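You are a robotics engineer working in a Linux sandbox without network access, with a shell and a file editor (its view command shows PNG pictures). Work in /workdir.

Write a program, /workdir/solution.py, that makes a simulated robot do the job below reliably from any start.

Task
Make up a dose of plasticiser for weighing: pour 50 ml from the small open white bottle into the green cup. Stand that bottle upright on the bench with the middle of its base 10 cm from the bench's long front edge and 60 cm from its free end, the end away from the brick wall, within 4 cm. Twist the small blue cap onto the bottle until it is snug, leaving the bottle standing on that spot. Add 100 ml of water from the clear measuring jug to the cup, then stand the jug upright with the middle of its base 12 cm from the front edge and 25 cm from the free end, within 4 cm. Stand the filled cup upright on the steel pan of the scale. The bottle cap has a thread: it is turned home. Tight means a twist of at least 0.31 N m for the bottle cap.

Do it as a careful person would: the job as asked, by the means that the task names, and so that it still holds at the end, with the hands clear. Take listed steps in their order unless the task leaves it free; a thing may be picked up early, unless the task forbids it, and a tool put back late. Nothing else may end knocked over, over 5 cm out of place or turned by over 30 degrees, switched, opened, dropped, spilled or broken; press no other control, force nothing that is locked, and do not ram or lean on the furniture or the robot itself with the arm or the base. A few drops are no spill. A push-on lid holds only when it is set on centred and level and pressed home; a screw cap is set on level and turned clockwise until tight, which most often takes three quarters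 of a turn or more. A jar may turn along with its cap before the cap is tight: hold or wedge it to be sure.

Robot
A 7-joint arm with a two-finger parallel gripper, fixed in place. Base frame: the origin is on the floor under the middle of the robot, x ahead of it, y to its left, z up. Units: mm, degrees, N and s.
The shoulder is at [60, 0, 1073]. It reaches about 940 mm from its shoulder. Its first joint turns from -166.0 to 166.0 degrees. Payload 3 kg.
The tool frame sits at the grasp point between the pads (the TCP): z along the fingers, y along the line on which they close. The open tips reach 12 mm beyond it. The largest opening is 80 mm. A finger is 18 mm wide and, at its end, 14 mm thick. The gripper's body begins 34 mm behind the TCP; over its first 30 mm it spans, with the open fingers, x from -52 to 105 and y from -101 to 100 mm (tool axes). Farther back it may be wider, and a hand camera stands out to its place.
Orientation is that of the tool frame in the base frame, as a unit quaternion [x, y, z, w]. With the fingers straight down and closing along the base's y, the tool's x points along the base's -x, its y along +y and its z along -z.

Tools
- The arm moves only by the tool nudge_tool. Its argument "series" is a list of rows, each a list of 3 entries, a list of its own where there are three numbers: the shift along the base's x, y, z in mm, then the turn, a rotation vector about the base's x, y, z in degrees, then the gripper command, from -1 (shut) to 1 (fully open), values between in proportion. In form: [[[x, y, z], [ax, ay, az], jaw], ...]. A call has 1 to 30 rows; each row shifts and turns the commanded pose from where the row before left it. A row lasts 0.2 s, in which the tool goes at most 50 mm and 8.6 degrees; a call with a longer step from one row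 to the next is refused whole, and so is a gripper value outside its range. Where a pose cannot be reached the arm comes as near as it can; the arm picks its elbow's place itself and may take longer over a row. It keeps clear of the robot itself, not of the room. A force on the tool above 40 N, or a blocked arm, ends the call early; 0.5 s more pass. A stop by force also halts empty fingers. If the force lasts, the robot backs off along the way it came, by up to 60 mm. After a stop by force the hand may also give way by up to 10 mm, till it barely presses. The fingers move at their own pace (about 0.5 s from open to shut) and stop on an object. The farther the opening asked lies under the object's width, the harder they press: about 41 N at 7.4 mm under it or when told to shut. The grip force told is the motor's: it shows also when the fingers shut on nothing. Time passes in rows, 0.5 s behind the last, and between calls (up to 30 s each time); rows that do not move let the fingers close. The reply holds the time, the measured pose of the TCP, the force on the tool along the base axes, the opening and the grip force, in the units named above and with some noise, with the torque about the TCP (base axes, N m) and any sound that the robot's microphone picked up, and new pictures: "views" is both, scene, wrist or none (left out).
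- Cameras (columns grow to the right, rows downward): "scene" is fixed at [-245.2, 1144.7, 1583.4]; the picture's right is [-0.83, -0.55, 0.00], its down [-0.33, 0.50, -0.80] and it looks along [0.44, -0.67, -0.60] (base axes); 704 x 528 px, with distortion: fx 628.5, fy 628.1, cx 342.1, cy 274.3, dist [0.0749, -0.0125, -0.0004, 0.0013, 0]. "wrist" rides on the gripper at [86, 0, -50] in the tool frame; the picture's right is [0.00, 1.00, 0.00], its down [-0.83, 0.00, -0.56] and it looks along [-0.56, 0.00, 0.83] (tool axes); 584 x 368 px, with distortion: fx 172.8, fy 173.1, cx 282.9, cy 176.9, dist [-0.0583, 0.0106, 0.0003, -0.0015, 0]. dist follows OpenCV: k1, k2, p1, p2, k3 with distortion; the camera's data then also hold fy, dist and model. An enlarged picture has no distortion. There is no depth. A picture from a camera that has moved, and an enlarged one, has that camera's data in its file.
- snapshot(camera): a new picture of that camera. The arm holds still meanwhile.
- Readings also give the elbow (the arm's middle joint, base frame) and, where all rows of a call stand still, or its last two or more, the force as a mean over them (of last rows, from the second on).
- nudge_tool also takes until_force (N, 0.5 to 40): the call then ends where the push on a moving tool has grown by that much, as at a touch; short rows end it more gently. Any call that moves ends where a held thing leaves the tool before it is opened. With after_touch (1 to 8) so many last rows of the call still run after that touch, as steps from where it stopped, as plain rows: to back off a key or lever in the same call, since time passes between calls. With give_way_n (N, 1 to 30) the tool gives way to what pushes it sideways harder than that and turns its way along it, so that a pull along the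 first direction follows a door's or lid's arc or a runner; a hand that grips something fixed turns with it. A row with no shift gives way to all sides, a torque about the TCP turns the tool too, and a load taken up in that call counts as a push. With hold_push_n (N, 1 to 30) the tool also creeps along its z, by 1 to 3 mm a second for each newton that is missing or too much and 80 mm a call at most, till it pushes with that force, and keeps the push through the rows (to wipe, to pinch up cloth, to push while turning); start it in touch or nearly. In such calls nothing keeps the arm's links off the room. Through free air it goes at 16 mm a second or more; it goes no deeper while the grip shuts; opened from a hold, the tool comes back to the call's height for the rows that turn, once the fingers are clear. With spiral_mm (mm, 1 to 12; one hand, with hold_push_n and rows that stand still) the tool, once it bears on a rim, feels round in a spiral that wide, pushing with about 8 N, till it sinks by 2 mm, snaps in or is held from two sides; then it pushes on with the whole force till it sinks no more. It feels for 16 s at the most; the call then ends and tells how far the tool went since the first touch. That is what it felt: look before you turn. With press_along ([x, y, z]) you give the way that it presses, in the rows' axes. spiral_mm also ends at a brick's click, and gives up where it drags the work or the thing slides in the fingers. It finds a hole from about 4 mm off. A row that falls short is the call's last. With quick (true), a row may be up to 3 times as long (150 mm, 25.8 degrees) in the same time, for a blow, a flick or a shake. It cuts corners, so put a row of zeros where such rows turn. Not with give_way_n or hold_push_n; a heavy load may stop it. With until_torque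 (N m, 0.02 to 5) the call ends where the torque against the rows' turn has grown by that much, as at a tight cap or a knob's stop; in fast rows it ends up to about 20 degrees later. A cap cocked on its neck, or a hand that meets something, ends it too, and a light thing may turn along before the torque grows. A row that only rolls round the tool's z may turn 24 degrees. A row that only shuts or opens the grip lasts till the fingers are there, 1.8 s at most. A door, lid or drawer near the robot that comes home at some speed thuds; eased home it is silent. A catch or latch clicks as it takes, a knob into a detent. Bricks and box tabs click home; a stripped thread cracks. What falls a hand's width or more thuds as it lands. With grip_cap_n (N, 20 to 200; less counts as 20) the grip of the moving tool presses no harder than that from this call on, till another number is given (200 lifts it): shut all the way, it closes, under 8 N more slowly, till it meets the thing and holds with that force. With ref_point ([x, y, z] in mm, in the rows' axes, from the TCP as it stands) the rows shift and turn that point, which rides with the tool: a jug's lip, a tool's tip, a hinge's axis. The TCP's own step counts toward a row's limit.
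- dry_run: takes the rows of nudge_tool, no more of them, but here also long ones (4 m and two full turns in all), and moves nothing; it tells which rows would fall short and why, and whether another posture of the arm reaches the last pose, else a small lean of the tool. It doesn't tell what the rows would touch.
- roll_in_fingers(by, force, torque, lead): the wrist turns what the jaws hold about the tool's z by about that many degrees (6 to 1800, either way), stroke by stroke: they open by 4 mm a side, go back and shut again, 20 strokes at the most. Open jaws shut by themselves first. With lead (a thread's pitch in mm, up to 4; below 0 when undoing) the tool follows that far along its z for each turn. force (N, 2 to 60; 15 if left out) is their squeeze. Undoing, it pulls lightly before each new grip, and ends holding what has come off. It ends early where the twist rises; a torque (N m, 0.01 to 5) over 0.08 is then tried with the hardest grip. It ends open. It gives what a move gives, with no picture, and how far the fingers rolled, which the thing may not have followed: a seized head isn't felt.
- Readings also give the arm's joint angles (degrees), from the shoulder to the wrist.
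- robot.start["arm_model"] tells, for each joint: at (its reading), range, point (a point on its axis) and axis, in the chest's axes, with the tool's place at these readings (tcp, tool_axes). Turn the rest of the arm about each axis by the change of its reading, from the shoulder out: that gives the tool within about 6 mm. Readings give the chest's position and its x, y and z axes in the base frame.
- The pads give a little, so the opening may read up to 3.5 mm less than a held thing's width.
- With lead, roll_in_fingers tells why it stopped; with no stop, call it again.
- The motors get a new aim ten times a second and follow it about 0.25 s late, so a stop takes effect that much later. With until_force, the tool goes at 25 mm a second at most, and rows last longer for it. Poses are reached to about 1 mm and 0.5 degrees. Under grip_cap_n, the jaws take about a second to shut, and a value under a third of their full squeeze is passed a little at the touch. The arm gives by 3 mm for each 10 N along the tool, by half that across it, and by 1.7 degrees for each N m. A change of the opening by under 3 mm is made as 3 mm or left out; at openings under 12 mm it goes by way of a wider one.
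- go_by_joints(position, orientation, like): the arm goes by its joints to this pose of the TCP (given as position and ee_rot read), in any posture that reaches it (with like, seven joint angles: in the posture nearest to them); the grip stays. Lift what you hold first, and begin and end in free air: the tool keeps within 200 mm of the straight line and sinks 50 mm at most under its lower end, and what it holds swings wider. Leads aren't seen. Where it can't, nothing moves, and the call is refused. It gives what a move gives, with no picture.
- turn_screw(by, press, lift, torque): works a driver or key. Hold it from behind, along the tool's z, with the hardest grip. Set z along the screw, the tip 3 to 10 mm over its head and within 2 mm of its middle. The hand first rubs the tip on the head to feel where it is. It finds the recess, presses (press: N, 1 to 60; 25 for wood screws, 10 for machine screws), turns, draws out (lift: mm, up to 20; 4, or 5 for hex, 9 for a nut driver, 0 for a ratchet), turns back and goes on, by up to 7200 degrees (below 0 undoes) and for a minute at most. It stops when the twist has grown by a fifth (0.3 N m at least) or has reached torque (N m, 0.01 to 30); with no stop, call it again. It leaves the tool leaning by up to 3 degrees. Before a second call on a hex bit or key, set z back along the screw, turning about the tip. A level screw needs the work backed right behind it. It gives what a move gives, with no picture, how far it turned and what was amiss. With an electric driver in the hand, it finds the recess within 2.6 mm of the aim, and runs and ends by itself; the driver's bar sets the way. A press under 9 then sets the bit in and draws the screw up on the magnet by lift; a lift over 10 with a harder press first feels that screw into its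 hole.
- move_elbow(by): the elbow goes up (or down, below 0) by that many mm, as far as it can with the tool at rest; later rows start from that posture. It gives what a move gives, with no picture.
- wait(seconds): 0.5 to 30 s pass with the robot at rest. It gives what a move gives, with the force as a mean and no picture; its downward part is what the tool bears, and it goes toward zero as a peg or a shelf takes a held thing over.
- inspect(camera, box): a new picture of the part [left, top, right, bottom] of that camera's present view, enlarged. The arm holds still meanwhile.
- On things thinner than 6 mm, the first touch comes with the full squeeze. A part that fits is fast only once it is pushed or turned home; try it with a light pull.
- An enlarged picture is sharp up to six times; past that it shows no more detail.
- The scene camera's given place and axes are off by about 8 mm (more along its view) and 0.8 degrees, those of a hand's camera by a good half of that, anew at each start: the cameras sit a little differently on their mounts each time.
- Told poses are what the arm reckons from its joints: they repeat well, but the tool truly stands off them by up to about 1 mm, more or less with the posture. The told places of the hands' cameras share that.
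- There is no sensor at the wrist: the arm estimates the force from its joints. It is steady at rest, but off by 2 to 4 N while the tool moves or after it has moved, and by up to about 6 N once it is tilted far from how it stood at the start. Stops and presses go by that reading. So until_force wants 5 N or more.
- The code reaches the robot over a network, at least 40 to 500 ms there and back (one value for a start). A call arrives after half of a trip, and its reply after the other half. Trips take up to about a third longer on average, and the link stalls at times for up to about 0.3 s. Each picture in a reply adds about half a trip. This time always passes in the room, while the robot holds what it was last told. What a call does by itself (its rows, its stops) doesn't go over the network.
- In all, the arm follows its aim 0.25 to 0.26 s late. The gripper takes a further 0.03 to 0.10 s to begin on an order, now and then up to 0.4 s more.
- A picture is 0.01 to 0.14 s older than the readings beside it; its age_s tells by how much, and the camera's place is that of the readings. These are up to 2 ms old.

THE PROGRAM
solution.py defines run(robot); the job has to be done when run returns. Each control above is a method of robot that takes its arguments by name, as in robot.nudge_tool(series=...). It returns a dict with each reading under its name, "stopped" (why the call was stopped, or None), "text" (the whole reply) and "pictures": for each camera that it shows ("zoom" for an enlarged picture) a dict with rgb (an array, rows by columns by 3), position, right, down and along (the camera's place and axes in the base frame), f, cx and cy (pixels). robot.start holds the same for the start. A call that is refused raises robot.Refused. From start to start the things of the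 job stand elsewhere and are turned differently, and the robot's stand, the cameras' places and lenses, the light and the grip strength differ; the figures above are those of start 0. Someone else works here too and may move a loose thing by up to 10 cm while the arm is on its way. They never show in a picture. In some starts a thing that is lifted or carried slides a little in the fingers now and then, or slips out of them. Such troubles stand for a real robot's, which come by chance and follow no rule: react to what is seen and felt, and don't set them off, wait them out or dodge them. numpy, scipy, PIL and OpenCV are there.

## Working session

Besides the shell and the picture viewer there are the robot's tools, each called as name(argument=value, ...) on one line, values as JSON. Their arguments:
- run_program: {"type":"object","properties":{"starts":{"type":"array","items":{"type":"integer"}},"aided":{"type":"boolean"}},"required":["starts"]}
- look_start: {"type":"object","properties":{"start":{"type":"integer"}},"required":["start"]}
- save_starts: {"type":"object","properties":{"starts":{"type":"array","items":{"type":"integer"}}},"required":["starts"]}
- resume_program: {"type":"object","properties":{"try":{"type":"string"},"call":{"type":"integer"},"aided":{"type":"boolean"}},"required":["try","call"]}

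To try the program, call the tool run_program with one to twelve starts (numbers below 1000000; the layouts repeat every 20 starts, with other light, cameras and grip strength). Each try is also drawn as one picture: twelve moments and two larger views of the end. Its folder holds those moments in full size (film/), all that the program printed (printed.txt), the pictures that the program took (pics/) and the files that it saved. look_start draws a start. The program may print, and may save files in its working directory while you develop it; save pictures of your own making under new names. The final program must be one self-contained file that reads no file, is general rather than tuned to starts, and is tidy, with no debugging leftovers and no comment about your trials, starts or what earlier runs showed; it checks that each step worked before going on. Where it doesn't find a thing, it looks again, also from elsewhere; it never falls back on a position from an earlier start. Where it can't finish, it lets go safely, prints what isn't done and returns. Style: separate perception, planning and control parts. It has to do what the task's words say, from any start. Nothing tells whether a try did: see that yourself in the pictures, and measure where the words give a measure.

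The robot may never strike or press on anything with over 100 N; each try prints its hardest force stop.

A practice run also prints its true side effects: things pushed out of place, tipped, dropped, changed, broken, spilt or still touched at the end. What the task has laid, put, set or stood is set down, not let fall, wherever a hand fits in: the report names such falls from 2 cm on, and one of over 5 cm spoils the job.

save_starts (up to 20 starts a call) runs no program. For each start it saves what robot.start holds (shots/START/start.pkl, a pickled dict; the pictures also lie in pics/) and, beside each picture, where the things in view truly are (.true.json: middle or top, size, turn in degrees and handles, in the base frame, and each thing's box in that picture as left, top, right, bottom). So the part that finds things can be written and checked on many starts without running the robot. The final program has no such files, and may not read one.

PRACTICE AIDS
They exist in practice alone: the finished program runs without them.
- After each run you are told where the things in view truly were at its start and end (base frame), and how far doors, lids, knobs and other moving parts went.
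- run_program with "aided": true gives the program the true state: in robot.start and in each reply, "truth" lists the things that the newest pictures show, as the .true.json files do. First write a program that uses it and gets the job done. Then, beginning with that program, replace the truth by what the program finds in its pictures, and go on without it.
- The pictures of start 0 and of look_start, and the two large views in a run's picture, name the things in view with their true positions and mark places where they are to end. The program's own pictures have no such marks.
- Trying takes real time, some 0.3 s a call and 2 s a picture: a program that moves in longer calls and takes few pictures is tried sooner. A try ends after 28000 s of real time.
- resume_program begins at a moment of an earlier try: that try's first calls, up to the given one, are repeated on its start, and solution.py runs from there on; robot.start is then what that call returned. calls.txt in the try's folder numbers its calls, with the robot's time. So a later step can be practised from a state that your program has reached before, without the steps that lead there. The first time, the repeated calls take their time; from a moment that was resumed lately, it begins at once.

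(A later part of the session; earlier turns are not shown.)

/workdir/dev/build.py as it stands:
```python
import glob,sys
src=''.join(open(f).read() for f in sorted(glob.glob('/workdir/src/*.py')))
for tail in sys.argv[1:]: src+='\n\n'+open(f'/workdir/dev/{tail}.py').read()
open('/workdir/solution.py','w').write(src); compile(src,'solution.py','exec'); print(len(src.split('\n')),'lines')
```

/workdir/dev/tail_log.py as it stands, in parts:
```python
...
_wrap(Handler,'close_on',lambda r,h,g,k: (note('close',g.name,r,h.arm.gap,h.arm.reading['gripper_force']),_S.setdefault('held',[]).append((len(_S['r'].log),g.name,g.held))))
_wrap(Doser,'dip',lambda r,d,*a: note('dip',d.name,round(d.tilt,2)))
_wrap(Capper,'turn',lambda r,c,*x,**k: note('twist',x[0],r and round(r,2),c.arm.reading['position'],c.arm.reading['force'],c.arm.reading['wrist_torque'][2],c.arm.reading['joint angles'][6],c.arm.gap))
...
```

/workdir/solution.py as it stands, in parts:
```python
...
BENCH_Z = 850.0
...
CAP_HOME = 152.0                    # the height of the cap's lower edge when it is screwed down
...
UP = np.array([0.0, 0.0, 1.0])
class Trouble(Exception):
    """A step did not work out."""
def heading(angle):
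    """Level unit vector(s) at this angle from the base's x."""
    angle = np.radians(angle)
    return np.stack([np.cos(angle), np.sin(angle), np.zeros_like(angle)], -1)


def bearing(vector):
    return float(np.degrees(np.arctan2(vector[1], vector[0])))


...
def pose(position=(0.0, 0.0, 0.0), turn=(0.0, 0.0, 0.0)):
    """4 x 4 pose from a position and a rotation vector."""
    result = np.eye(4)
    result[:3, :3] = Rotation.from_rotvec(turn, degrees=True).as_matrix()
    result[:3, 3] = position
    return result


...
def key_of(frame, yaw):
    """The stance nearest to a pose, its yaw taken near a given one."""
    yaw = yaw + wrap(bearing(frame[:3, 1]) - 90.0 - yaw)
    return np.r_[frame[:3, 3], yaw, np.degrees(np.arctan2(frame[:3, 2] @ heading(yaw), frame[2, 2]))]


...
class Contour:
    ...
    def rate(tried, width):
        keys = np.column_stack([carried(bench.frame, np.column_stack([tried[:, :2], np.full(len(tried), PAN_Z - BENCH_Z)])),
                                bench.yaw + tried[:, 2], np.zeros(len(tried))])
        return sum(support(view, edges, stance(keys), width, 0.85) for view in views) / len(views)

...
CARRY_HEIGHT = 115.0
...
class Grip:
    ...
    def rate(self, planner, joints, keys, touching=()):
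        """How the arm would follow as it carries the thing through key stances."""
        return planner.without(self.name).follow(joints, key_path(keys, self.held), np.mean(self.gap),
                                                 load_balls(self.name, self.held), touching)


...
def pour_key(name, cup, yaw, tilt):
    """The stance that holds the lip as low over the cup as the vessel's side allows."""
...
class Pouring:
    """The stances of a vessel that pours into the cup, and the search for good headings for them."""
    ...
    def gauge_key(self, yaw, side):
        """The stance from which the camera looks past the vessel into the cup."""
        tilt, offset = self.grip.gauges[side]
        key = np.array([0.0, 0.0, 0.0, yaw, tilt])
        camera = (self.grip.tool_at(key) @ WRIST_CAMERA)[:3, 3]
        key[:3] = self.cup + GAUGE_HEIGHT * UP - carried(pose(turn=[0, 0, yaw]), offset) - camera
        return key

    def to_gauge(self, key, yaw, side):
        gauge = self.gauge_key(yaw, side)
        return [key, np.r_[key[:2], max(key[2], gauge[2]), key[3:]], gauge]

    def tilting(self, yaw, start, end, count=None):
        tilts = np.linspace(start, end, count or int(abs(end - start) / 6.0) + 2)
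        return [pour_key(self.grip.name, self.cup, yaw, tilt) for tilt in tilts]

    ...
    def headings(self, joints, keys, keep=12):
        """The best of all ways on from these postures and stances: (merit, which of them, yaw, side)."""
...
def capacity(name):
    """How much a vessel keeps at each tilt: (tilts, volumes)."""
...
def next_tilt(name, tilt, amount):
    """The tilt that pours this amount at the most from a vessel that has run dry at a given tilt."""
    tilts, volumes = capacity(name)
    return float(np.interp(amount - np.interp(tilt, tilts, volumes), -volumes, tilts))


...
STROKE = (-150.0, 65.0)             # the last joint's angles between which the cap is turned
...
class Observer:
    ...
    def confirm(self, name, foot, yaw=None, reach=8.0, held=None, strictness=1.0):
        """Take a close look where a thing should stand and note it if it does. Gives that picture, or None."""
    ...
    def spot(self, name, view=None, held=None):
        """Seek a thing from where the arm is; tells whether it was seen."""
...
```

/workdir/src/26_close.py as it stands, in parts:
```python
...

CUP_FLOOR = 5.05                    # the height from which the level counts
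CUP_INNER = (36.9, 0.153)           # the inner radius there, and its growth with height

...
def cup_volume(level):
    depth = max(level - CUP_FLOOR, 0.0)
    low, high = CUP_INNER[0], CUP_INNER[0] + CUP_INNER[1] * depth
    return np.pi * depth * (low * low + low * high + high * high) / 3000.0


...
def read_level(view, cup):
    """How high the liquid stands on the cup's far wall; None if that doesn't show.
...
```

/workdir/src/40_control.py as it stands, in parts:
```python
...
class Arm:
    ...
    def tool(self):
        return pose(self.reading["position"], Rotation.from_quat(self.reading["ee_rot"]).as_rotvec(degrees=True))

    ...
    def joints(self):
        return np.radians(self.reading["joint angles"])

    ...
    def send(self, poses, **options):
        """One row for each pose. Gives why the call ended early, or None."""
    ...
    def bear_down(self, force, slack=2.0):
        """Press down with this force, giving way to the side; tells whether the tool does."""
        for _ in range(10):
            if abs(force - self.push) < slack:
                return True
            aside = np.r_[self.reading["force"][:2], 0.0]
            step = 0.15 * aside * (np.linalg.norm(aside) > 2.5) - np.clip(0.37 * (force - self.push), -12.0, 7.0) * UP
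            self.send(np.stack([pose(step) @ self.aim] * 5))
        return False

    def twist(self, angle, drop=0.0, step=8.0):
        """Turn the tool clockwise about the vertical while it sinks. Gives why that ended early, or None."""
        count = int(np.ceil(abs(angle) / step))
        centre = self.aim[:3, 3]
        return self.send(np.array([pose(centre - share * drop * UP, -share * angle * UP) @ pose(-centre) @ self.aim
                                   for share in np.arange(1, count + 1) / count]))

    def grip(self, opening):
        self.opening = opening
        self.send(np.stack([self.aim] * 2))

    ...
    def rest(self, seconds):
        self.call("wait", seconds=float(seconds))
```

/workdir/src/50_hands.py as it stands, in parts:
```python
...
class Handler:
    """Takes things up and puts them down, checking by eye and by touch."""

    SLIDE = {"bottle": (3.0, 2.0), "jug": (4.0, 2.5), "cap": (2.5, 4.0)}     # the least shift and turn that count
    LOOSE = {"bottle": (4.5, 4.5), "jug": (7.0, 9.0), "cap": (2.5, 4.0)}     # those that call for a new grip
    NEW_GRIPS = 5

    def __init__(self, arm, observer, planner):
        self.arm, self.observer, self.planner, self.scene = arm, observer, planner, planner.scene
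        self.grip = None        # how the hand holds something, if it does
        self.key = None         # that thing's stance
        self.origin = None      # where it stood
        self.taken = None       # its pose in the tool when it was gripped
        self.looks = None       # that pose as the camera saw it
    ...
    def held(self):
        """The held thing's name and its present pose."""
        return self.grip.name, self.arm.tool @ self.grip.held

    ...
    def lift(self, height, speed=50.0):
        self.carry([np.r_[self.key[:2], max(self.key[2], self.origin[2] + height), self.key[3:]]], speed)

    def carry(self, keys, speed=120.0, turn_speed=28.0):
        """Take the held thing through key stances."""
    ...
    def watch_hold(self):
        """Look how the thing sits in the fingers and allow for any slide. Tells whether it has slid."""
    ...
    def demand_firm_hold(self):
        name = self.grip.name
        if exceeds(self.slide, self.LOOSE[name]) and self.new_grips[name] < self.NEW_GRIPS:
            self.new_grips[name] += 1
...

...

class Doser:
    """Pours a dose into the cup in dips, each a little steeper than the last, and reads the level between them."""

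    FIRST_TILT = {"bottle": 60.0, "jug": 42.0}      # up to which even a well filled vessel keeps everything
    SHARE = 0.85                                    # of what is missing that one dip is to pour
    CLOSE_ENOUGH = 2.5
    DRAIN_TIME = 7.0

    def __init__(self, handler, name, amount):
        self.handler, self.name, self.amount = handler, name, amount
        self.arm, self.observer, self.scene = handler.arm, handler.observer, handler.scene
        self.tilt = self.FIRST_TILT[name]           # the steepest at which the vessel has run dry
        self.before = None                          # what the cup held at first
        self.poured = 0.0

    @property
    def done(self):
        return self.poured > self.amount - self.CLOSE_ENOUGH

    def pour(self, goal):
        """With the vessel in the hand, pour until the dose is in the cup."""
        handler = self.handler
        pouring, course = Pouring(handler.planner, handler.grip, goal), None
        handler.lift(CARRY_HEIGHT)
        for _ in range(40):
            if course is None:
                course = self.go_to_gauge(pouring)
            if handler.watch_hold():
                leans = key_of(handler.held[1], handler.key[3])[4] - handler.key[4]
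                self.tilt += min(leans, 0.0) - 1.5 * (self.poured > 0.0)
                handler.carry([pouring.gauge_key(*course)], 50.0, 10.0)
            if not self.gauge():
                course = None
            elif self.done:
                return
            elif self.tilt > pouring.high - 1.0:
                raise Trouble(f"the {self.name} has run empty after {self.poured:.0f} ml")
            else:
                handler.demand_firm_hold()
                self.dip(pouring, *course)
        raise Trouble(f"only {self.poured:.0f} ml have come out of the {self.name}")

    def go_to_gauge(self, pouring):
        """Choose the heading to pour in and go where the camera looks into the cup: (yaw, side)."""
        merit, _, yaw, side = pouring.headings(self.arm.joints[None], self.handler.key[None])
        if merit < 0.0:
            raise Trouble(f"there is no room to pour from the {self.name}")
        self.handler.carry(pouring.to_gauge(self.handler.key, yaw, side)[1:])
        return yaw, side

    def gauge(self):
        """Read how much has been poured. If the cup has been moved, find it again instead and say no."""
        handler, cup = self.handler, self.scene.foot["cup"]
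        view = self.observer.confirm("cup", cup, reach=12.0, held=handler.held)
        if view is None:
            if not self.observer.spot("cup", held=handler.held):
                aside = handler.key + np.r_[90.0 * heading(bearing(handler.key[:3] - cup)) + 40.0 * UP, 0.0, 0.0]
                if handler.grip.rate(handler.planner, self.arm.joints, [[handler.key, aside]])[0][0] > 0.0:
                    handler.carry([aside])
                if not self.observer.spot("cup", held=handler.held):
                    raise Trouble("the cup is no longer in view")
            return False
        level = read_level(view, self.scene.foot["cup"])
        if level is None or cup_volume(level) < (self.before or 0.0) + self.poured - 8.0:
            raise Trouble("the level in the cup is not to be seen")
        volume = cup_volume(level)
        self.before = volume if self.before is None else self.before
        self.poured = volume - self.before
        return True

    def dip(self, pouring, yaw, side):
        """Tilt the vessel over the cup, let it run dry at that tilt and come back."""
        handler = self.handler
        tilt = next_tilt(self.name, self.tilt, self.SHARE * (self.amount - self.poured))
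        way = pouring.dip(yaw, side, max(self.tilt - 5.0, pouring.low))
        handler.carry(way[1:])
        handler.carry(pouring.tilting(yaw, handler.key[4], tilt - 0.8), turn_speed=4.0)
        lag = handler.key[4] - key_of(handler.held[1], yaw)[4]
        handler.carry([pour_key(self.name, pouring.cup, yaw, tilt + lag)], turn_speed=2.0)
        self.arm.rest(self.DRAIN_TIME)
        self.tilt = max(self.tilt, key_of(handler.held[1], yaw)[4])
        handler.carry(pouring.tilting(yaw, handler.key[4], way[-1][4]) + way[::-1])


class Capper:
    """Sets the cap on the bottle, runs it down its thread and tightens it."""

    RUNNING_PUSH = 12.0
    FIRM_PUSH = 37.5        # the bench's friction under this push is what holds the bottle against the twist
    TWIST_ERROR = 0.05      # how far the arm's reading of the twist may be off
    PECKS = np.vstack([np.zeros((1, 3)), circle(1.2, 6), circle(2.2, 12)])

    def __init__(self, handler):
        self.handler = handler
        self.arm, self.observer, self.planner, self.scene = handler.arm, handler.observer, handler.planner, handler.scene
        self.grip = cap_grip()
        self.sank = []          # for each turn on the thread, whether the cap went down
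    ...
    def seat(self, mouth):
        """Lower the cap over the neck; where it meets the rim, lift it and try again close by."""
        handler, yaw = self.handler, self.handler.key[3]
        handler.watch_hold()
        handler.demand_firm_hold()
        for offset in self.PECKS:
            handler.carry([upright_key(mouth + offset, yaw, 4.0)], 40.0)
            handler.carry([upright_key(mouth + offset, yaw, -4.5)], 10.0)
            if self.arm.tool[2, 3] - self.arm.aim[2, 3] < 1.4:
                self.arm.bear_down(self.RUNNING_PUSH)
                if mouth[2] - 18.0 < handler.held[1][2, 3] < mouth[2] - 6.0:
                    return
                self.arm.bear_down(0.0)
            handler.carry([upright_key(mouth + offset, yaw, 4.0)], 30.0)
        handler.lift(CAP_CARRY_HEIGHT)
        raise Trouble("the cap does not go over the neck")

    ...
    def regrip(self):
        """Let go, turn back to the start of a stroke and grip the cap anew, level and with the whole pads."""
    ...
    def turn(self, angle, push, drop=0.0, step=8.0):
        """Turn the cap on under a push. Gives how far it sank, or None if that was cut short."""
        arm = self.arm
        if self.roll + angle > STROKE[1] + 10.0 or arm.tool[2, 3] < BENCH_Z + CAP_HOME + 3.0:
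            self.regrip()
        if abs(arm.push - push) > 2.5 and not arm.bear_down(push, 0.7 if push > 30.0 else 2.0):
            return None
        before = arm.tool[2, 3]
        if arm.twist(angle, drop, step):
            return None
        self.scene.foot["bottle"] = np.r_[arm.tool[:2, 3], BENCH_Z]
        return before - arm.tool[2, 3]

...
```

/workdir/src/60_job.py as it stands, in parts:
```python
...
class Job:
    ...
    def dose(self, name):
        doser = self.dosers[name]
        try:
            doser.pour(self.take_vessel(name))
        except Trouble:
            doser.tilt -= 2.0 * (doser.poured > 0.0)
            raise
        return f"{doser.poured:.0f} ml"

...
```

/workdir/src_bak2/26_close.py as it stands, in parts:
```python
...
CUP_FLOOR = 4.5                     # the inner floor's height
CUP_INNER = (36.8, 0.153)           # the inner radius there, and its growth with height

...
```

View /workdir/runs/027_start21/film.png

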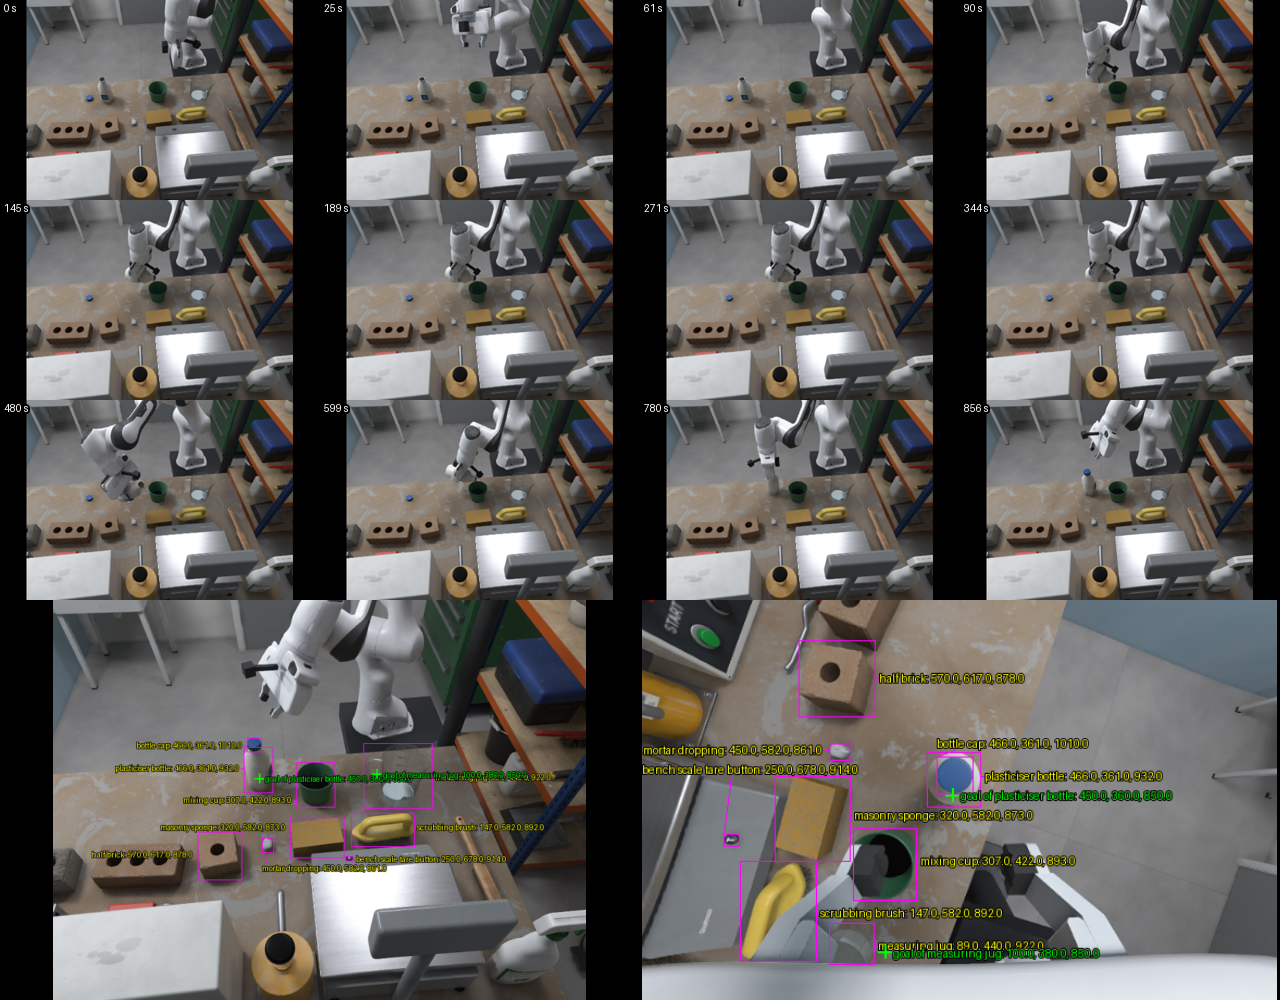

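```bash
cd /workdir; cp -r src src_bak3; python3 - <<'E'
def sub(p,a,b):
    s=open(p).read(); assert s.count(a)==1,(p,a,s.count(a)); open(p,'w').write(s.replace(a,b))
sub('src/26_close.py','CUP_FLOOR = 5.05 ','CUP_FLOOR = 4.35 ')
sub('src/26_close.py','CUP_INNER = (36.9, 0.153)','CUP_INNER = (36.8, 0.153)')
p='src/50_hands.py'
sub(p,'''"cap": (2.5, 4.0)}     # the least shift and turn that count
    LOOSE = {"bottle": (4.5, 4.5), "jug": (7.0, 9.0), "cap": (2.5, 4.0)}     # those that call for a new grip
    NEW_GRIPS = 5''','''"cap": (3.8, 5.0)}     # the least shift and turn that count
    LOOSE = {"bottle": (8.0, 6.0), "jug": (7.0, 9.0), "cap": (3.8, 5.0)}     # those that call for a new grip
    NEW_GRIPS = 10''')
s=open(p).read()
a,b=s.index('class Doser:'),s.index('class Capper:')
s=s[:a]+'''class Doser:
    """Pours a dose into the cup in dips and reads the level between them.

    While much is missing, the vessel runs dry at each tilt, so that its shape limits what can come out.
    The rest is topped up in short dips.
    """

    FIRST_TILT = {"bottle": 73.0, "jug": 51.0}      # up to which even a well filled vessel keeps everything
    TILT_DOUBT = {"bottle": 0.8, "jug": 1.5}        # how well a slide in the fingers is measured
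    SHORT_SHARE = {"bottle": 0.6, "jug": 0.85}      # of what could flow out, that does so in a short dip
    LONG_DIP, SHORT_DIP = 7.0, 0.5                  # s
    TOP_UP = 20.0
    CLOSE_ENOUGH = 2.2

    def __init__(self, handler, name, amount):
        self.handler, self.name, self.amount = handler, name, amount
        self.arm, self.observer, self.scene = handler.arm, handler.observer, handler.scene
        self.tilt = self.FIRST_TILT[name]           # up to which the vessel now keeps everything
        self.before = None                          # what the cup held at first
        self.poured = 0.0
        self.topped_up = False                      # whether a short dip is yet to be gauged
        self.dry_dips = 0

    @property
    def missing(self):
        return self.amount - self.poured

    def ease_off(self, angle):
        """Allow for the vessel's true tilt being less well known than it was."""
        self.tilt = max(self.tilt - angle, self.FIRST_TILT[self.name])

    def pour(self, goal):
        """With the vessel in the hand, pour until the dose is in the cup."""
        handler = self.handler
        pouring, course = Pouring(handler.planner, handler.grip, goal), None
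        handler.lift(CARRY_HEIGHT)
        for _ in range(40):
            if course is None:
                course = self.go_to_gauge(pouring)
            if handler.watch_hold():
                sags = handler.key[4] - key_of(handler.held[1], handler.key[3])[4]
                self.ease_off(max(sags, 0.0) + self.TILT_DOUBT[self.name])
                handler.carry([pouring.gauge_key(*course)], 50.0, 10.0)
            if not self.gauge():
                course = None
            elif self.missing < self.CLOSE_ENOUGH:
                return
            elif self.tilt > pouring.high - 1.0:
                raise Trouble(f"the {self.name} has run empty after {self.poured:.0f} ml")
            else:
                handler.demand_firm_hold()
                self.dip(pouring, *course)
        raise Trouble(f"only {self.poured:.0f} ml have come out of the {self.name}")

    def go_to_gauge(self, pouring):
        """Choose the heading to pour in and go where the camera looks into the cup: (yaw, side)."""
        merit, _, yaw, side = pouring.headings(self.arm.joints[None], self.handler.key[None])
        if merit < 0.0:
            raise Trouble(f"there is no room to pour from the {self.name}")
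        self.handler.carry(pouring.to_gauge(self.handler.key, yaw, side)[1:])
        return yaw, side

    def gauge(self):
        """Read how much has been poured. If the cup has been moved, find it again instead and say no."""
        handler, cup = self.handler, self.scene.foot["cup"]
        view = self.observer.confirm("cup", cup, reach=12.0, held=handler.held)
        if view is None:
            if not self.observer.spot("cup", held=handler.held):
                aside = handler.key + np.r_[90.0 * heading(bearing(handler.key[:3] - cup)) + 40.0 * UP, 0.0, 0.0]
                if handler.grip.rate(handler.planner, self.arm.joints, [[handler.key, aside]])[0][0] > 0.0:
                    handler.carry([aside])
                if not self.observer.spot("cup", held=handler.held):
                    raise Trouble("the cup is no longer in view")
            return False
        level = read_level(view, self.scene.foot["cup"])
        if level is None or cup_volume(level) < (self.before or 0.0) + self.poured - 8.0:
            raise Trouble("the level in the cup is not to be seen")
        self.note(cup_volume(level))
        return True

    def note(self, volume):
        """Take in what the cup holds; a short dip has left some of what could flow at its tilt."""
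        self.before = volume if self.before is None else self.before
        gain, self.poured = volume - self.before - self.poured, volume - self.before
        if self.topped_up:
            self.tilt = next_tilt(self.name, self.tilt, max(gain, 0.0) * (1.0 - 1.0 / self.SHORT_SHARE[self.name]))
            self.dry_dips = min(self.dry_dips + 1, 3) if gain < 1.0 else 0
            self.topped_up = False

    def dip(self, pouring, yaw, side):
        """Tilt the vessel over the cup by as much as the missing amount allows, and come back."""
        handler, short = self.handler, self.missing <= self.TOP_UP
        amount = 0.8 * self.missing / self.SHORT_SHARE[self.name] + 2.5 * self.dry_dips if short else 0.88 * self.missing - 7.0
        tilt = next_tilt(self.name, self.tilt, amount)
        way = pouring.dip(yaw, side, max(self.tilt - 5.0, pouring.low))
        handler.carry(way[1:])
        handler.carry(pouring.tilting(yaw, handler.key[4], tilt - 0.8), turn_speed=4.0)
        lag = handler.key[4] - key_of(handler.held[1], yaw)[4]
        handler.carry([pour_key(self.name, pouring.cup, yaw, tilt + lag)], turn_speed=2.0)
        self.arm.rest(self.SHORT_DIP if short else self.LONG_DIP)
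        self.tilt, self.topped_up = max(self.tilt, key_of(handler.held[1], yaw)[4]), short
        handler.carry(pouring.tilting(yaw, handler.key[4], way[-1][4]) + way[::-1])


'''+s[b:]
open(p,'w').write(s)
sub(p,'mouth[2] - 6.0:','mouth[2] - 4.5:')
sub(p,'''        if self.roll + angle > STROKE[1] + 10.0 or arm.tool[2, 3] < BENCH_Z + CAP_HOME + 3.0:
            self.regrip()
        if abs(arm.push - push) > 2.5 and not arm.bear_down(push, 0.7 if push > 30.0 else 2.0):
            return None
        before = arm.tool[2, 3]
        if arm.twist(angle, drop, step):
            return None
''','''        if self.roll + angle > STROKE[1] + 10.0 or arm.tool[2, 3] < BENCH_Z + CAP_HOME + 3.0:
            self.regrip()
        steady = abs(arm.push - push) < 5.0 or arm.bear_down(push, 0.8 if push > 30.0 else 2.0)
        before = arm.tool[2, 3]
        if not steady or arm.twist(angle, drop, step):
            self.regrip()
            return None
''')
sub('src/40_control.py','''            self.send(np.stack([pose(step) @ self.aim] * 5))
        return False''','''            if self.send(np.stack([pose(step) @ self.aim] * 5)):
                break
        return False''')
sub(p,'FIRM_PUSH = 37.5 ','FIRM_PUSH = 37.0 ')
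sub('src/60_job.py','doser.tilt -= 2.0 * (doser.poured > 0.0)','doser.ease_off(2.0)')
E
sed -i "s/note('dip',d.name,round(d.tilt,2))/note('dip',d.name,round(d.tilt,2),d.topped_up)/" dev/tail_log.py
python3 dev/build.py tail_log; python3 - <<'E'
import sys; sys.path.insert(0,'/workdir')
import solution as S, numpy as np
for n in ('bottle','jug'):
    t,v=S.capacity(n); print(n,dict(zip(t.tolist(),v.round().tolist())))
E
```

```text
2231 lines
bottle {44.0: 451.0, 46.0: 450.0, 48.0: 448.0, 50.0: 446.0, 52.0: 443.0, 54.0: 439.0, 56.0: 435.0, 58.0: 430.0, 60.0: 424.0, 62.0: 417.0, 64.0: 409.0, 66.0: 399.0, 68.0: 388.0, 70.0: 374.0, 72.0: 357.0, 74.0: 336.0, 76.0: 310.0, 78.0: 282.0, 80.0: 253.0, 82.0: 223.0, 84.0: 194.0, 86.0: 164.0, 88.0: 135.0, 90.0: 109.0, 92.0: 82.0, 94.0: 58.0, 96.0: 37.0}
jug {40.0: 686.0, 42.0: 650.0, 44.0: 613.0, 46.0: 573.0, 48.0: 531.0, 50.0: 487.0, 52.0: 440.0, 54.0: 393.0, 56.0: 347.0, 58.0: 303.0, 60.0: 261.0, 62.0: 221.0, 64.0: 184.0, 66.0: 149.0, 68.0: 118.0, 70.0: 89.0, 72.0: 64.0, 74.0: 42.0, 76.0: 24.0, 78.0: 10.0, 80.0: 2.0}
```

```bash
cd /workdir; sed -i 's/FIRST_TILT = {"bottle": 73.0, "jug": 51.0}/FIRST_TILT = {"bottle": 75.0, "jug": 54.0}/' src/50_hands.py; python3 dev/build.py tail_log
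```

```text
2231 lines
```

run_program(starts=[30,42,43,44,48], aided=true)

```text
start 30: the program ran to its end; ended at 883 s after 456 calls; force stops 1, the hardest at 40 N; side effects: none; picture: runs/030_start30/film.png
truly, at the start (base frame, mm): plasticiser bottle middle [584.0, 325.0, 932.0], turned 18.0 degrees; mixing cup middle [330.0, 323.0, 893.0], turned 0.0 degrees; front of the bench top [750.0, 340.0, 850.0], turned 0.0 degrees; measuring jug middle [159.0, 360.0, 922.0], turned 169.0 degrees; bench scale pan top [190.0, 763.0, 955.0], turned 0.0 degrees; masonry sponge middle [320.0, 503.0, 873.0]; mortar dropping middle [450.0, 503.0, 861.0], turned 100.0 degrees
truly, at the end (base frame, mm): plasticiser bottle middle [450.0, 317.0, 932.0], turned 91.0 degrees; mixing cup middle [190.0, 760.0, 998.0], turned 89.0 degrees; front of the bench top [750.0, 340.0, 850.0], turned 0.0 degrees; measuring jug middle [82.0, 336.0, 922.0], turned 145.0 degrees; bench scale pan top [190.0, 763.0, 955.0], turned 0.0 degrees; scrubbing brush middle [147.0, 503.0, 892.0], turned 2.0 degrees; bench scale tare button middle [250.0, 599.0, 914.0], slid to -0.0 (shut 0.0, open 2.0); masonry sponge middle [320.0, 503.0, 873.0]; bottle cap middle [450.0, 317.0, 1010.0], turned 36.0 degrees; wire brush middle [-65.0, 618.0, 870.0], turned 93.0 degrees
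truly, parts that move: bench scale tare button slides from 0 (shut) to 2 (open) mm: -0 at the start, -0 to -0 on the way, -0 at the end; power isolator turns from -90 (shut) to 0 (open) degrees: 0 at the start, 0 to 0 on the way, 0 at the end; mortar pump slides from 0 (shut) to 35 (open) mm: -0 at the start, -0 to -0 on the way, -0 at the end; belt direction switch turns from -40 (shut) to 40 (open) degrees: 40 at the start, 40 to 40 on the way, 40 at the end; start button slides from 0 (shut) to 5 (open) mm: -0 at the start, -0 to -0 on the way, -0 at the end; stop button slides from 0 (shut) to 5 (open) mm: -0 at the start, -0 to -0 on the way, -0 at the end; belt speed dial turns from -60 (shut) to 60 (open) degrees: 0 at the start, 0 to 0 on the way, 0 at the end
Done: find the bench and the things.
Mishap: the bottle has slid in the fingers.
Done: pour the plasticiser (53 ml).
Done: stand the bottle on its spot (9 mm off).
Mishap: the cap does not go over the neck.
Done: cap the bottle (0.38 N m, 9 mm off).
Done: add the water (99 ml).
Done: stand the jug on its spot (3 mm off).
Done: stand the cup on the scale (2 mm from the pan's middle).
Done: check that all is in place (bottle 9 mm off, jug 3 mm off).

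start 42: the program ran to its end; ended at 616 s after 317 calls; force stops 0; side effects: none; picture: runs/030_start42/film.png
truly, at the start (base frame, mm): plasticiser bottle middle [563.0, 386.0, 932.0], turned 70.0 degrees; mixing cup middle [275.0, 475.0, 893.0], turned 173.0 degrees; front of the bench top [700.0, 390.0, 850.0], turned 0.0 degrees; measuring jug middle [83.0, 441.0, 922.0], turned -43.0 degrees; bench scale pan top [140.0, 854.0, 955.0], turned 0.0 degrees; masonry sponge middle [270.0, 594.0, 873.0]; mortar dropping middle [400.0, 594.0, 861.0], turned 100.0 degrees; bench scale tare button middle [200.0, 690.0, 914.0], slid to -0.0 (shut 0.0, open 2.0); scrubbing brush middle [97.0, 594.0, 892.0], turned 2.0 degrees; half brick middle [520.0, 629.0, 878.0], turned 8.0 degrees
truly, at the end (base frame, mm): plasticiser bottle middle [404.0, 359.0, 932.0], turned 84.0 degrees; mixing cup middle [139.0, 829.0, 998.0], turned -157.0 degrees; front of the bench top [700.0, 390.0, 850.0], turned 0.0 degrees; measuring jug middle [52.0, 383.0, 922.0], turned -2.0 degrees; scrubbing brush middle [97.0, 594.0, 892.0], turned 2.0 degrees; bench scale tare button middle [200.0, 690.0, 914.0], slid to -0.0 (shut 0.0, open 2.0); masonry sponge middle [270.0, 594.0, 873.0]; bottle cap middle [404.0, 359.0, 1010.0], turned -138.0 degrees; wire brush middle [-115.0, 709.0, 870.0], turned 93.0 degrees
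truly, parts that move: bench scale tare button slides from 0 (shut) to 2 (open) mm: -0 at the start, -0 to -0 on the way, -0 at the end; power isolator turns from -90 (shut) to 0 (open) degrees: 0 at the start, 0 to 0 on the way, 0 at the end; belt direction switch turns from -40 (shut) to 40 (open) degrees: 40 at the start, 40 to 40 on the way, 40 at the end; belt speed dial turns from -60 (shut) to 60 (open) degrees: 0 at the start, 0 to 0 on the way, 0 at the end; start button slides from 0 (shut) to 5 (open) mm: -0 at the start, -0 to -0 on the way, -0 at the end; stop button slides from 0 (shut) to 5 (open) mm: -0 at the start, -0 to -0 on the way, -0 at the end; emergency stop slides from 0 (shut) to 8 (open) mm: 0 at the start, 0 to 0 on the way, 0 at the end; agitator switch turns from -40 (shut) to 40 (open) degrees: -40 at the start, -40 to -40 on the way, -40 at the end
Done: find the bench and the things.
Done: pour the plasticiser (49 ml).
Done: stand the bottle on its spot (1 mm off).
Done: cap the bottle (0.33 N m, 15 mm off).
Done: add the water (103 ml).
Done: stand the jug on its spot (7 mm off).
Done: stand the cup on the scale (21 mm from the pan's middle).
Done: check that all is in place (bottle 15 mm off, jug 6 mm off).

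start 43: the program ran to its end; ended at 643 s after 322 calls; force stops 1, the hardest at 40 N; side effects: none; picture: runs/030_start43/film.png
truly, at the start (base frame, mm): plasticiser bottle middle [600.0, 450.0, 932.0], turned 0.0 degrees; mixing cup middle [330.0, 450.0, 893.0], turned 0.0 degrees; front of the bench top [750.0, 440.0, 850.0], turned 0.0 degrees; measuring jug middle [185.0, 450.0, 922.0], turned 0.0 degrees; bench scale pan top [190.0, 890.0, 955.0], turned 0.0 degrees; scrubbing brush middle [147.0, 630.0, 892.0], turned 2.0 degrees
truly, at the end (base frame, mm): plasticiser bottle middle [460.0, 408.0, 932.0], turned 171.0 degrees; mixing cup middle [192.0, 836.0, 998.0], turned -31.0 degrees; front of the bench top [750.0, 440.0, 850.0], turned 0.0 degrees; measuring jug middle [121.0, 429.0, 922.0], turned 15.0 degrees; bench scale pan top [190.0, 890.0, 955.0], turned 0.0 degrees; scrubbing brush middle [147.0, 630.0, 892.0], turned 2.0 degrees; bottle cap middle [460.0, 408.0, 1010.0], turned 4.0 degrees; masonry sponge middle [320.0, 630.0, 873.0]; bench scale tare button middle [250.0, 726.0, 914.0], slid to -0.0 (shut 0.0, open 2.0); mortar dropping middle [450.0, 630.0, 861.0], turned 100.0 degrees
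truly, parts that move: bench scale tare button slides from 0 (shut) to 2 (open) mm: -0 at the start, -0 to -0 on the way, -0 at the end; power isolator turns from -90 (shut) to 0 (open) degrees: 0 at the start, 0 to 0 on the way, 0 at the end; mortar pump slides from 0 (shut) to 35 (open) mm: -0 at the start, -0 to -0 on the way, -0 at the end; belt direction switch turns from -40 (shut) to 40 (open) degrees: 40 at the start, 40 to 40 on the way, 40 at the end; stop button slides from 0 (shut) to 5 (open) mm: -0 at the start, -0 to -0 on the way, -0 at the end; start button slides from 0 (shut) to 5 (open) mm: -0 at the start, -0 to -0 on the way, -0 at the end; spray bottle trigger turns from 0 (shut) to 20 (open) degrees: -0 at the start, -0 to -0 on the way, -0 at the end
Done: find the bench and the things.
Done: pour the plasticiser (48 ml).
Done: stand the bottle on its spot (4 mm off).
Done: cap the bottle (0.32 N m, 4 mm off).
Done: add the water (101 ml).
Done: stand the jug on its spot (3 mm off).
Done: stand the cup on the scale (56 mm from the pan's middle).
Done: check that all is in place (bottle 4 mm off, jug 3 mm off).

start 44: the program ran to its end; ended at 678 s after 348 calls; force stops 2, the hardest at 40 N; side effects: none; picture: runs/030_start44/film.png
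truly, at the start (base frame, mm): plasticiser bottle middle [365.0, -534.0, 932.0], turned -48.0 degrees; mixing cup middle [328.0, -280.0, 893.0], turned -90.0 degrees; front of the bench top [340.0, -700.0, 850.0], turned -90.0 degrees; measuring jug middle [334.0, -143.0, 922.0], turned 8.0 degrees; bench scale pan top [768.0, -140.0, 955.0], turned -90.0 degrees; masonry sponge middle [508.0, -270.0, 873.0]; scrubbing brush middle [508.0, -97.0, 892.0], turned -88.0 degrees; bench scale tare button middle [604.0, -200.0, 914.0], slid to -0.0 (shut 0.0, open 2.0); mortar dropping middle [508.0, -400.0, 861.0], turned 10.0 degrees
truly, at the end (base frame, mm): plasticiser bottle middle [305.0, -409.0, 932.0], turned 32.0 degrees; mixing cup middle [763.0, -138.0, 998.0], turned 0.0 degrees; front of the bench top [340.0, -700.0, 850.0], turned -90.0 degrees; measuring jug middle [339.0, -41.0, 922.0], turned 37.0 degrees; bench scale pan top [768.0, -140.0, 955.0], turned -90.0 degrees; scrubbing brush middle [508.0, -97.0, 892.0], turned -88.0 degrees; bottle cap middle [305.0, -409.0, 1010.0], turned 172.0 degrees; bench scale tare button middle [604.0, -200.0, 914.0], slid to -0.0 (shut 0.0, open 2.0); masonry sponge middle [508.0, -270.0, 873.0]; mortar dropping middle [508.0, -400.0, 861.0], turned 10.0 degrees; wire brush middle [623.0, 115.0, 870.0], turned 3.0 degrees
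truly, parts that move: bench scale tare button slides from 0 (shut) to 2 (open) mm: -0 at the start, -0 to -0 on the way, -0 at the end; mortar pump slides from 0 (shut) to 35 (open) mm: -0 at the start, -0 to -0 on the way, -0 at the end; power isolator turns from -90 (shut) to 0 (open) degrees: 0 at the start, 0 to 0 on the way, 0 at the end; start button slides from 0 (shut) to 5 (open) mm: -0 at the start, -0 to -0 on the way, -0 at the end; belt direction switch turns from -40 (shut) to 40 (open) degrees: 40 at the start, 40 to 40 on the way, 40 at the end; stop button slides from 0 (shut) to 5 (open) mm: -0 at the start, -0 to -0 on the way, -0 at the end; belt speed dial turns from -60 (shut) to 60 (open) degrees: 0 at the start, 0 to 0 on the way, 0 at the end
Done: find the bench and the things.
Done: pour the plasticiser (49 ml).
Done: stand the bottle on its spot (6 mm off).
Done: cap the bottle (0.34 N m, 8 mm off).
Done: add the water (99 ml).
Done: stand the jug on its spot (4 mm off).
Done: stand the cup on the scale (3 mm from the pan's middle).
Done: check that all is in place (bottle 6 mm off, jug 4 mm off).

start 48: the program ran to its end; ended at 1734 s after 848 calls; force stops 0; side effects: none; picture: runs/030_start48/film.png
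truly, at the start (base frame, mm): plasticiser bottle middle [538.0, 420.0, 932.0], turned 27.0 degrees; mixing cup middle [280.0, 440.0, 893.0], turned 0.0 degrees; front of the bench top [700.0, 440.0, 850.0], turned 0.0 degrees; measuring jug middle [135.0, 440.0, 922.0], turned 0.0 degrees; bench scale pan top [140.0, 880.0, 955.0], turned 0.0 degrees
truly, at the end (base frame, mm): plasticiser bottle middle [398.0, 409.0, 932.0], turned 116.0 degrees; mixing cup middle [143.0, 832.0, 998.0], turned 32.0 degrees; front of the bench top [700.0, 440.0, 850.0], turned 0.0 degrees; measuring jug middle [56.0, 411.0, 922.0], turned -52.0 degrees; bench scale pan top [140.0, 880.0, 955.0], turned 0.0 degrees; scrubbing brush middle [97.0, 620.0, 892.0], turned 2.0 degrees; bench scale tare button middle [200.0, 716.0, 914.0], slid to -0.0 (shut 0.0, open 2.0); masonry sponge middle [270.0, 620.0, 873.0]; bottle cap middle [398.0, 409.0, 1010.0], turned -79.0 degrees; wire brush middle [-115.0, 735.0, 870.0], turned 93.0 degrees
truly, parts that move: bench scale tare button slides from 0 (shut) to 2 (open) mm: -0 at the start, -0 to -0 on the way, -0 at the end; spray bottle trigger turns from 0 (shut) to 20 (open) degrees: -0 at the start, -0 to -0 on the way, -0 at the end; power isolator turns from -90 (shut) to 0 (open) degrees: 0 at the start, 0 to 0 on the way, 0 at the end; mortar pump slides from 0 (shut) to 35 (open) mm: -0 at the start, -0 to -0 on the way, -0 at the end; belt direction switch turns from -40 (shut) to 40 (open) degrees: 40 at the start, 40 to 40 on the way, 40 at the end; start button slides from 0 (shut) to 5 (open) mm: -0 at the start, -0 to -0 on the way, -0 at the end; stop button slides from 0 (shut) to 5 (open) mm: -0 at the start,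 -0 to -0 on the way, -0 at the end
Done: find the bench and the things.
Mishap: the bottle has slid in the fingers.
Mishap: the bottle has slid in the fingers.
Mishap: the bottle slipped out of the fingers.
Mishap: the bottle has slid in the fingers.
Mishap: the bottle has slid in the fingers.
Mishap: the bottle has slid in the fingers.
Mishap: the bottle has slid in the fingers.
Mishap: the bottle has slid in the fingers.
Mishap: the bottle has run empty after 19 ml.
Done: pour the plasticiser (178 ml).
Done: stand the bottle on its spot (1 mm off).
Done: cap the bottle (0.34 N m, 4 mm off).
Done: add the water (99 ml).
Done: stand the jug on its spot (4 mm off).
Done: stand the cup on the scale (56 mm from the pan's middle).
Done: check that all is in place (bottle 4 mm off, jug 6 mm off).
```

```bash
cd /workdir; python3 - <<'E' 
import re
out=[]
for l in open('runs/030_start48/notes.txt'):
    w=l.split()
    if w[1] in('twist',) or 'fit' in w[1]: continue
    out.append(l.strip()[:80])
print('\n'.join(out[:150]))
E
```

```text
51 STEP None t 57.6
58 plan ('bottle', np.float64(0.95), array([-6., -0., 80.]), np.float64(135.0))
66 held bottle [-2.   0.  -2.4 -0.6] 0.66 0.41
67 close bottle True 69.0 28.8
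70 held bottle [ 1.4  0.   0.4 -0.8] 0.54 0.16
71 level 4.35 0.0
76 dip bottle 78.08 False
77 held bottle [ 0.4  0.   0.4 -0.8] 0.52 0.08
78 level 4.35 0.0
83 dip bottle 80.33 False
84 held bottle [1.4 0.  4.  6.3] 0.55 0.14
84 SLID
86 level 4.35 0.0
89 held bottle [1.  0.  3.4 6.6] 0.62 0.14
91 held bottle [0.7 0.  3.4 6.6] 0.43 -0.03
100 plan ('bottle', np.float64(0.95), array([-6., -0., 80.]), np.float64(135.0))
108 held bottle [-2.  -0.6 -2.7 -0.6] 0.66 0.42
109 close bottle True 69.0 28.6
112 held bottle [0.7 0.  4.  6.1] 0.54 0.15
112 SLID
114 level 4.35 0.0
117 held bottle [1.4 0.  3.6 6.4] 0.59 0.03
119 held bottle [0.7 0.  3.4 6.6] 0.45 -0.07
132 plan ('bottle', np.float64(0.95), array([-6., -0., 80.]), np.float64(135.0))
140 held bottle [-2.   0.  -2.  -0.5] 0.65 0.39
141 close bottle True 69.2 29.0
142 STOP stopped in row 9: the held thing left the tool; the commanded pose is n
155 plan ('bottle', np.float64(0.95), array([-6., -0., 80.]), np.float64(135.0))
163 held bottle [-2.4 -0.3 -2.  -0.5] 0.67 0.44
164 close bottle True 68.2 29.1
167 held bottle [ 0.7  0.   0.7 -1. ] 0.53 0.15
168 level 4.35 0.0
173 dip bottle 78.14 False
174 held bottle [ 0.7  0.   0.4 -1. ] 0.54 0.11
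175 level 4.35 0.0
180 dip bottle 80.64 False
181 held bottle [1.4 0.  4.  6.6] 0.55 0.17
181 SLID
183 level 4.35 0.0
186 held bottle [0.4 0.  3.  6.3] 0.65 0.32
188 held bottle [0.2 0.  3.  6.6] 0.46 0.11
197 plan ('bottle', np.float64(0.95), array([-6., -0., 80.]), np.float64(135.0))
205 held bottle [-2.4  0.  -1.4 -0.3] 0.67 0.36
206 close bottle True 68.2 29.0
209 held bottle [ 0.   0.   1.  -0.2] 0.53 0.12
210 level 4.35 0.0
215 dip bottle 77.51 False
216 held bottle [-0.4  0.   1.  -0.3] 0.5 0.06
217 level 4.35 0.0
222 dip bottle 79.85 False
223 held bottle [0.4 0.  3.4 6.4] 0.52 0.09
223 SLID
225 level 4.35 0.0
228 held bottle [-4.8  0.   4.4  6.1] 0.6 0.11
228 SLID
230 held bottle [-9.6  0.   7.   6.3] 0.56 0.06
241 plan ('bottle', np.float64(0.95), array([-6., -0., 80.]), np.float64(135.0))
249 held bottle [-2.4 -0.6 -2.4  0.2] 0.64 0.47
250 close bottle True 68.0 28.7
253 held bottle [ 0.   0.   0.4 -1.1] 0.56 0.11
254 level 4.35 0.0
259 dip bottle 77.76 False
260 held bottle [ 0.4  0.   0.4 -0.2] 0.53 0.05
261 level 4.35 0.0
266 dip bottle 80.33 False
267 held bottle [ 0.4  0.   0.4 -0.8] 0.55 0.07
268 level 4.35 0.0
273 dip bottle 82.85 False
274 held bottle [ 0.4  0.   0.4 -1. ] 0.55 0.09
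275 level 8.82 19.4
280 dip bottle 84.35 False
281 held bottle [-6.6  0.   3.7  4. ] 0.53 0.31
281 SLID
283 level 8.56 18.2
288 dip bottle 80.92 False
289 held bottle [-12.8   0.    7.    8.7] 0.57 0.29
289 SLID
291 level 8.62 18.5
294 held bottle [-12.5   0.    6.6   9.7] 0.67 0.18
296 held bottle [-11.5   0.    7.   10.3] 0.63 0.17
309 plan ('bottle', np.float64(0.95), array([-6., -0., 80.]), np.float64(135.0))
317 held bottle [-1.6 -0.6 -2.4 -0.3] 0.67 0.42
318 close bottle True 68.2 28.9
321 held bottle [-2.5  0.   1.7  1.2] 0.55 0.2
321 SLID
323 level 8.44 17.7
328 dip bottle 76.8 False
329 held bottle [-2.5  0.   1.7  1.8] 0.56 -0.0
330 level 8.53 18.1
335 dip bottle 78.4 False
336 held bottle [-3.6  0.   4.   5.1] 0.61 0.25
336 SLID
338 level 8.53 18.1
343 dip bottle 76.71 False
344 held bottle [-3.6  0.   4.   5.1] 0.61 0.0
345 level 8.52 18.0
350 dip bottle 78.22 False
351 held bottle [-2.3  0.   3.   4.8] 0.42 0.03
352 level 8.51 18.0
357 dip bottle 79.44 False
358 held bottle [-2.3  0.   3.   5.1] 0.4 -0.02
359 level 8.56 18.2
364 dip bottle 80.96 False
365 held bottle [-12.5   0.    4.    4.5] 0.39 0.15
365 SLID
367 level 8.45 17.8
370 held bottle [-12.2   0.    4.    5.9] 0.5 0.07
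372 held bottle [-19.8   0.   10.4   7. ] 0.52 0.32
372 SLID
385 plan ('bottle', np.float64(0.95), array([-6., -0., 80.]), np.float64(135.0))
393 held bottle [-1.6 -0.6 -1.6 -0.2] 0.66 0.4
394 close bottle True 68.2 29.0
397 held bottle [-2.7  0.   1.7  0.5] 0.51 0.25
397 SLID
399 level 8.62 18.5
404 dip bottle 78.54 False
405 held bottle [-6.4  0.   2.7  3. ] 0.56 0.31
405 SLID
407 level 8.48 17.9
412 dip bottle 77.06 False
413 held bottle [-9.   0.   4.7  5.2] 0.54 0.17
413 SLID
415 level 8.37 17.4
418 held bottle [-9.9  0.   6.   7.1] 0.55 0.16
420 held bottle [-10.    0.    4.    6.3] 0.58 0.19
429 plan ('bottle', np.float64(0.95), array([-6., -0., 80.]), np.float64(135.0))
437 held bottle [-1.6 -0.9 -1.6 -1. ] 0.62 0.36
438 close bottle True 68.0 29.1
441 held bottle [-3.3  0.   0.4  0.3] 0.45 0.14
441 SLID
443 level 8.57 18.3
448 dip bottle 76.64 False
449 held bottle [-2.6  0.  -0.3  2.5] 0.31 0.07
449 SLID
451 level 8.43 17.7
456 dip bottle 76.45 False
457 held bottle [-3.6  0.   0.4  3.9] 0.28 0.01
458 level 8.49 17.9
463 dip bottle 78.04 False
464 held bottle [-2.2  0.   0.4  3.6] 0.27 0.02
465 level 8.47 17.8
470 dip bottle 79.65 False
471 held bottle [ 0.8  0.  11.4 10.5] 0.3 0.13
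472 level 8.49 17.9
477 dip bottle 81.3 False
478 held bottle [-0.6  0.   1.   2.2] 0.3 0.17
479 level 8.61 18.5
484 dip bottle 82.55 False
485 held bottle [0.1 0.  1.4 3.3] 0.29 0.2
486 level 8.44 17.7
```

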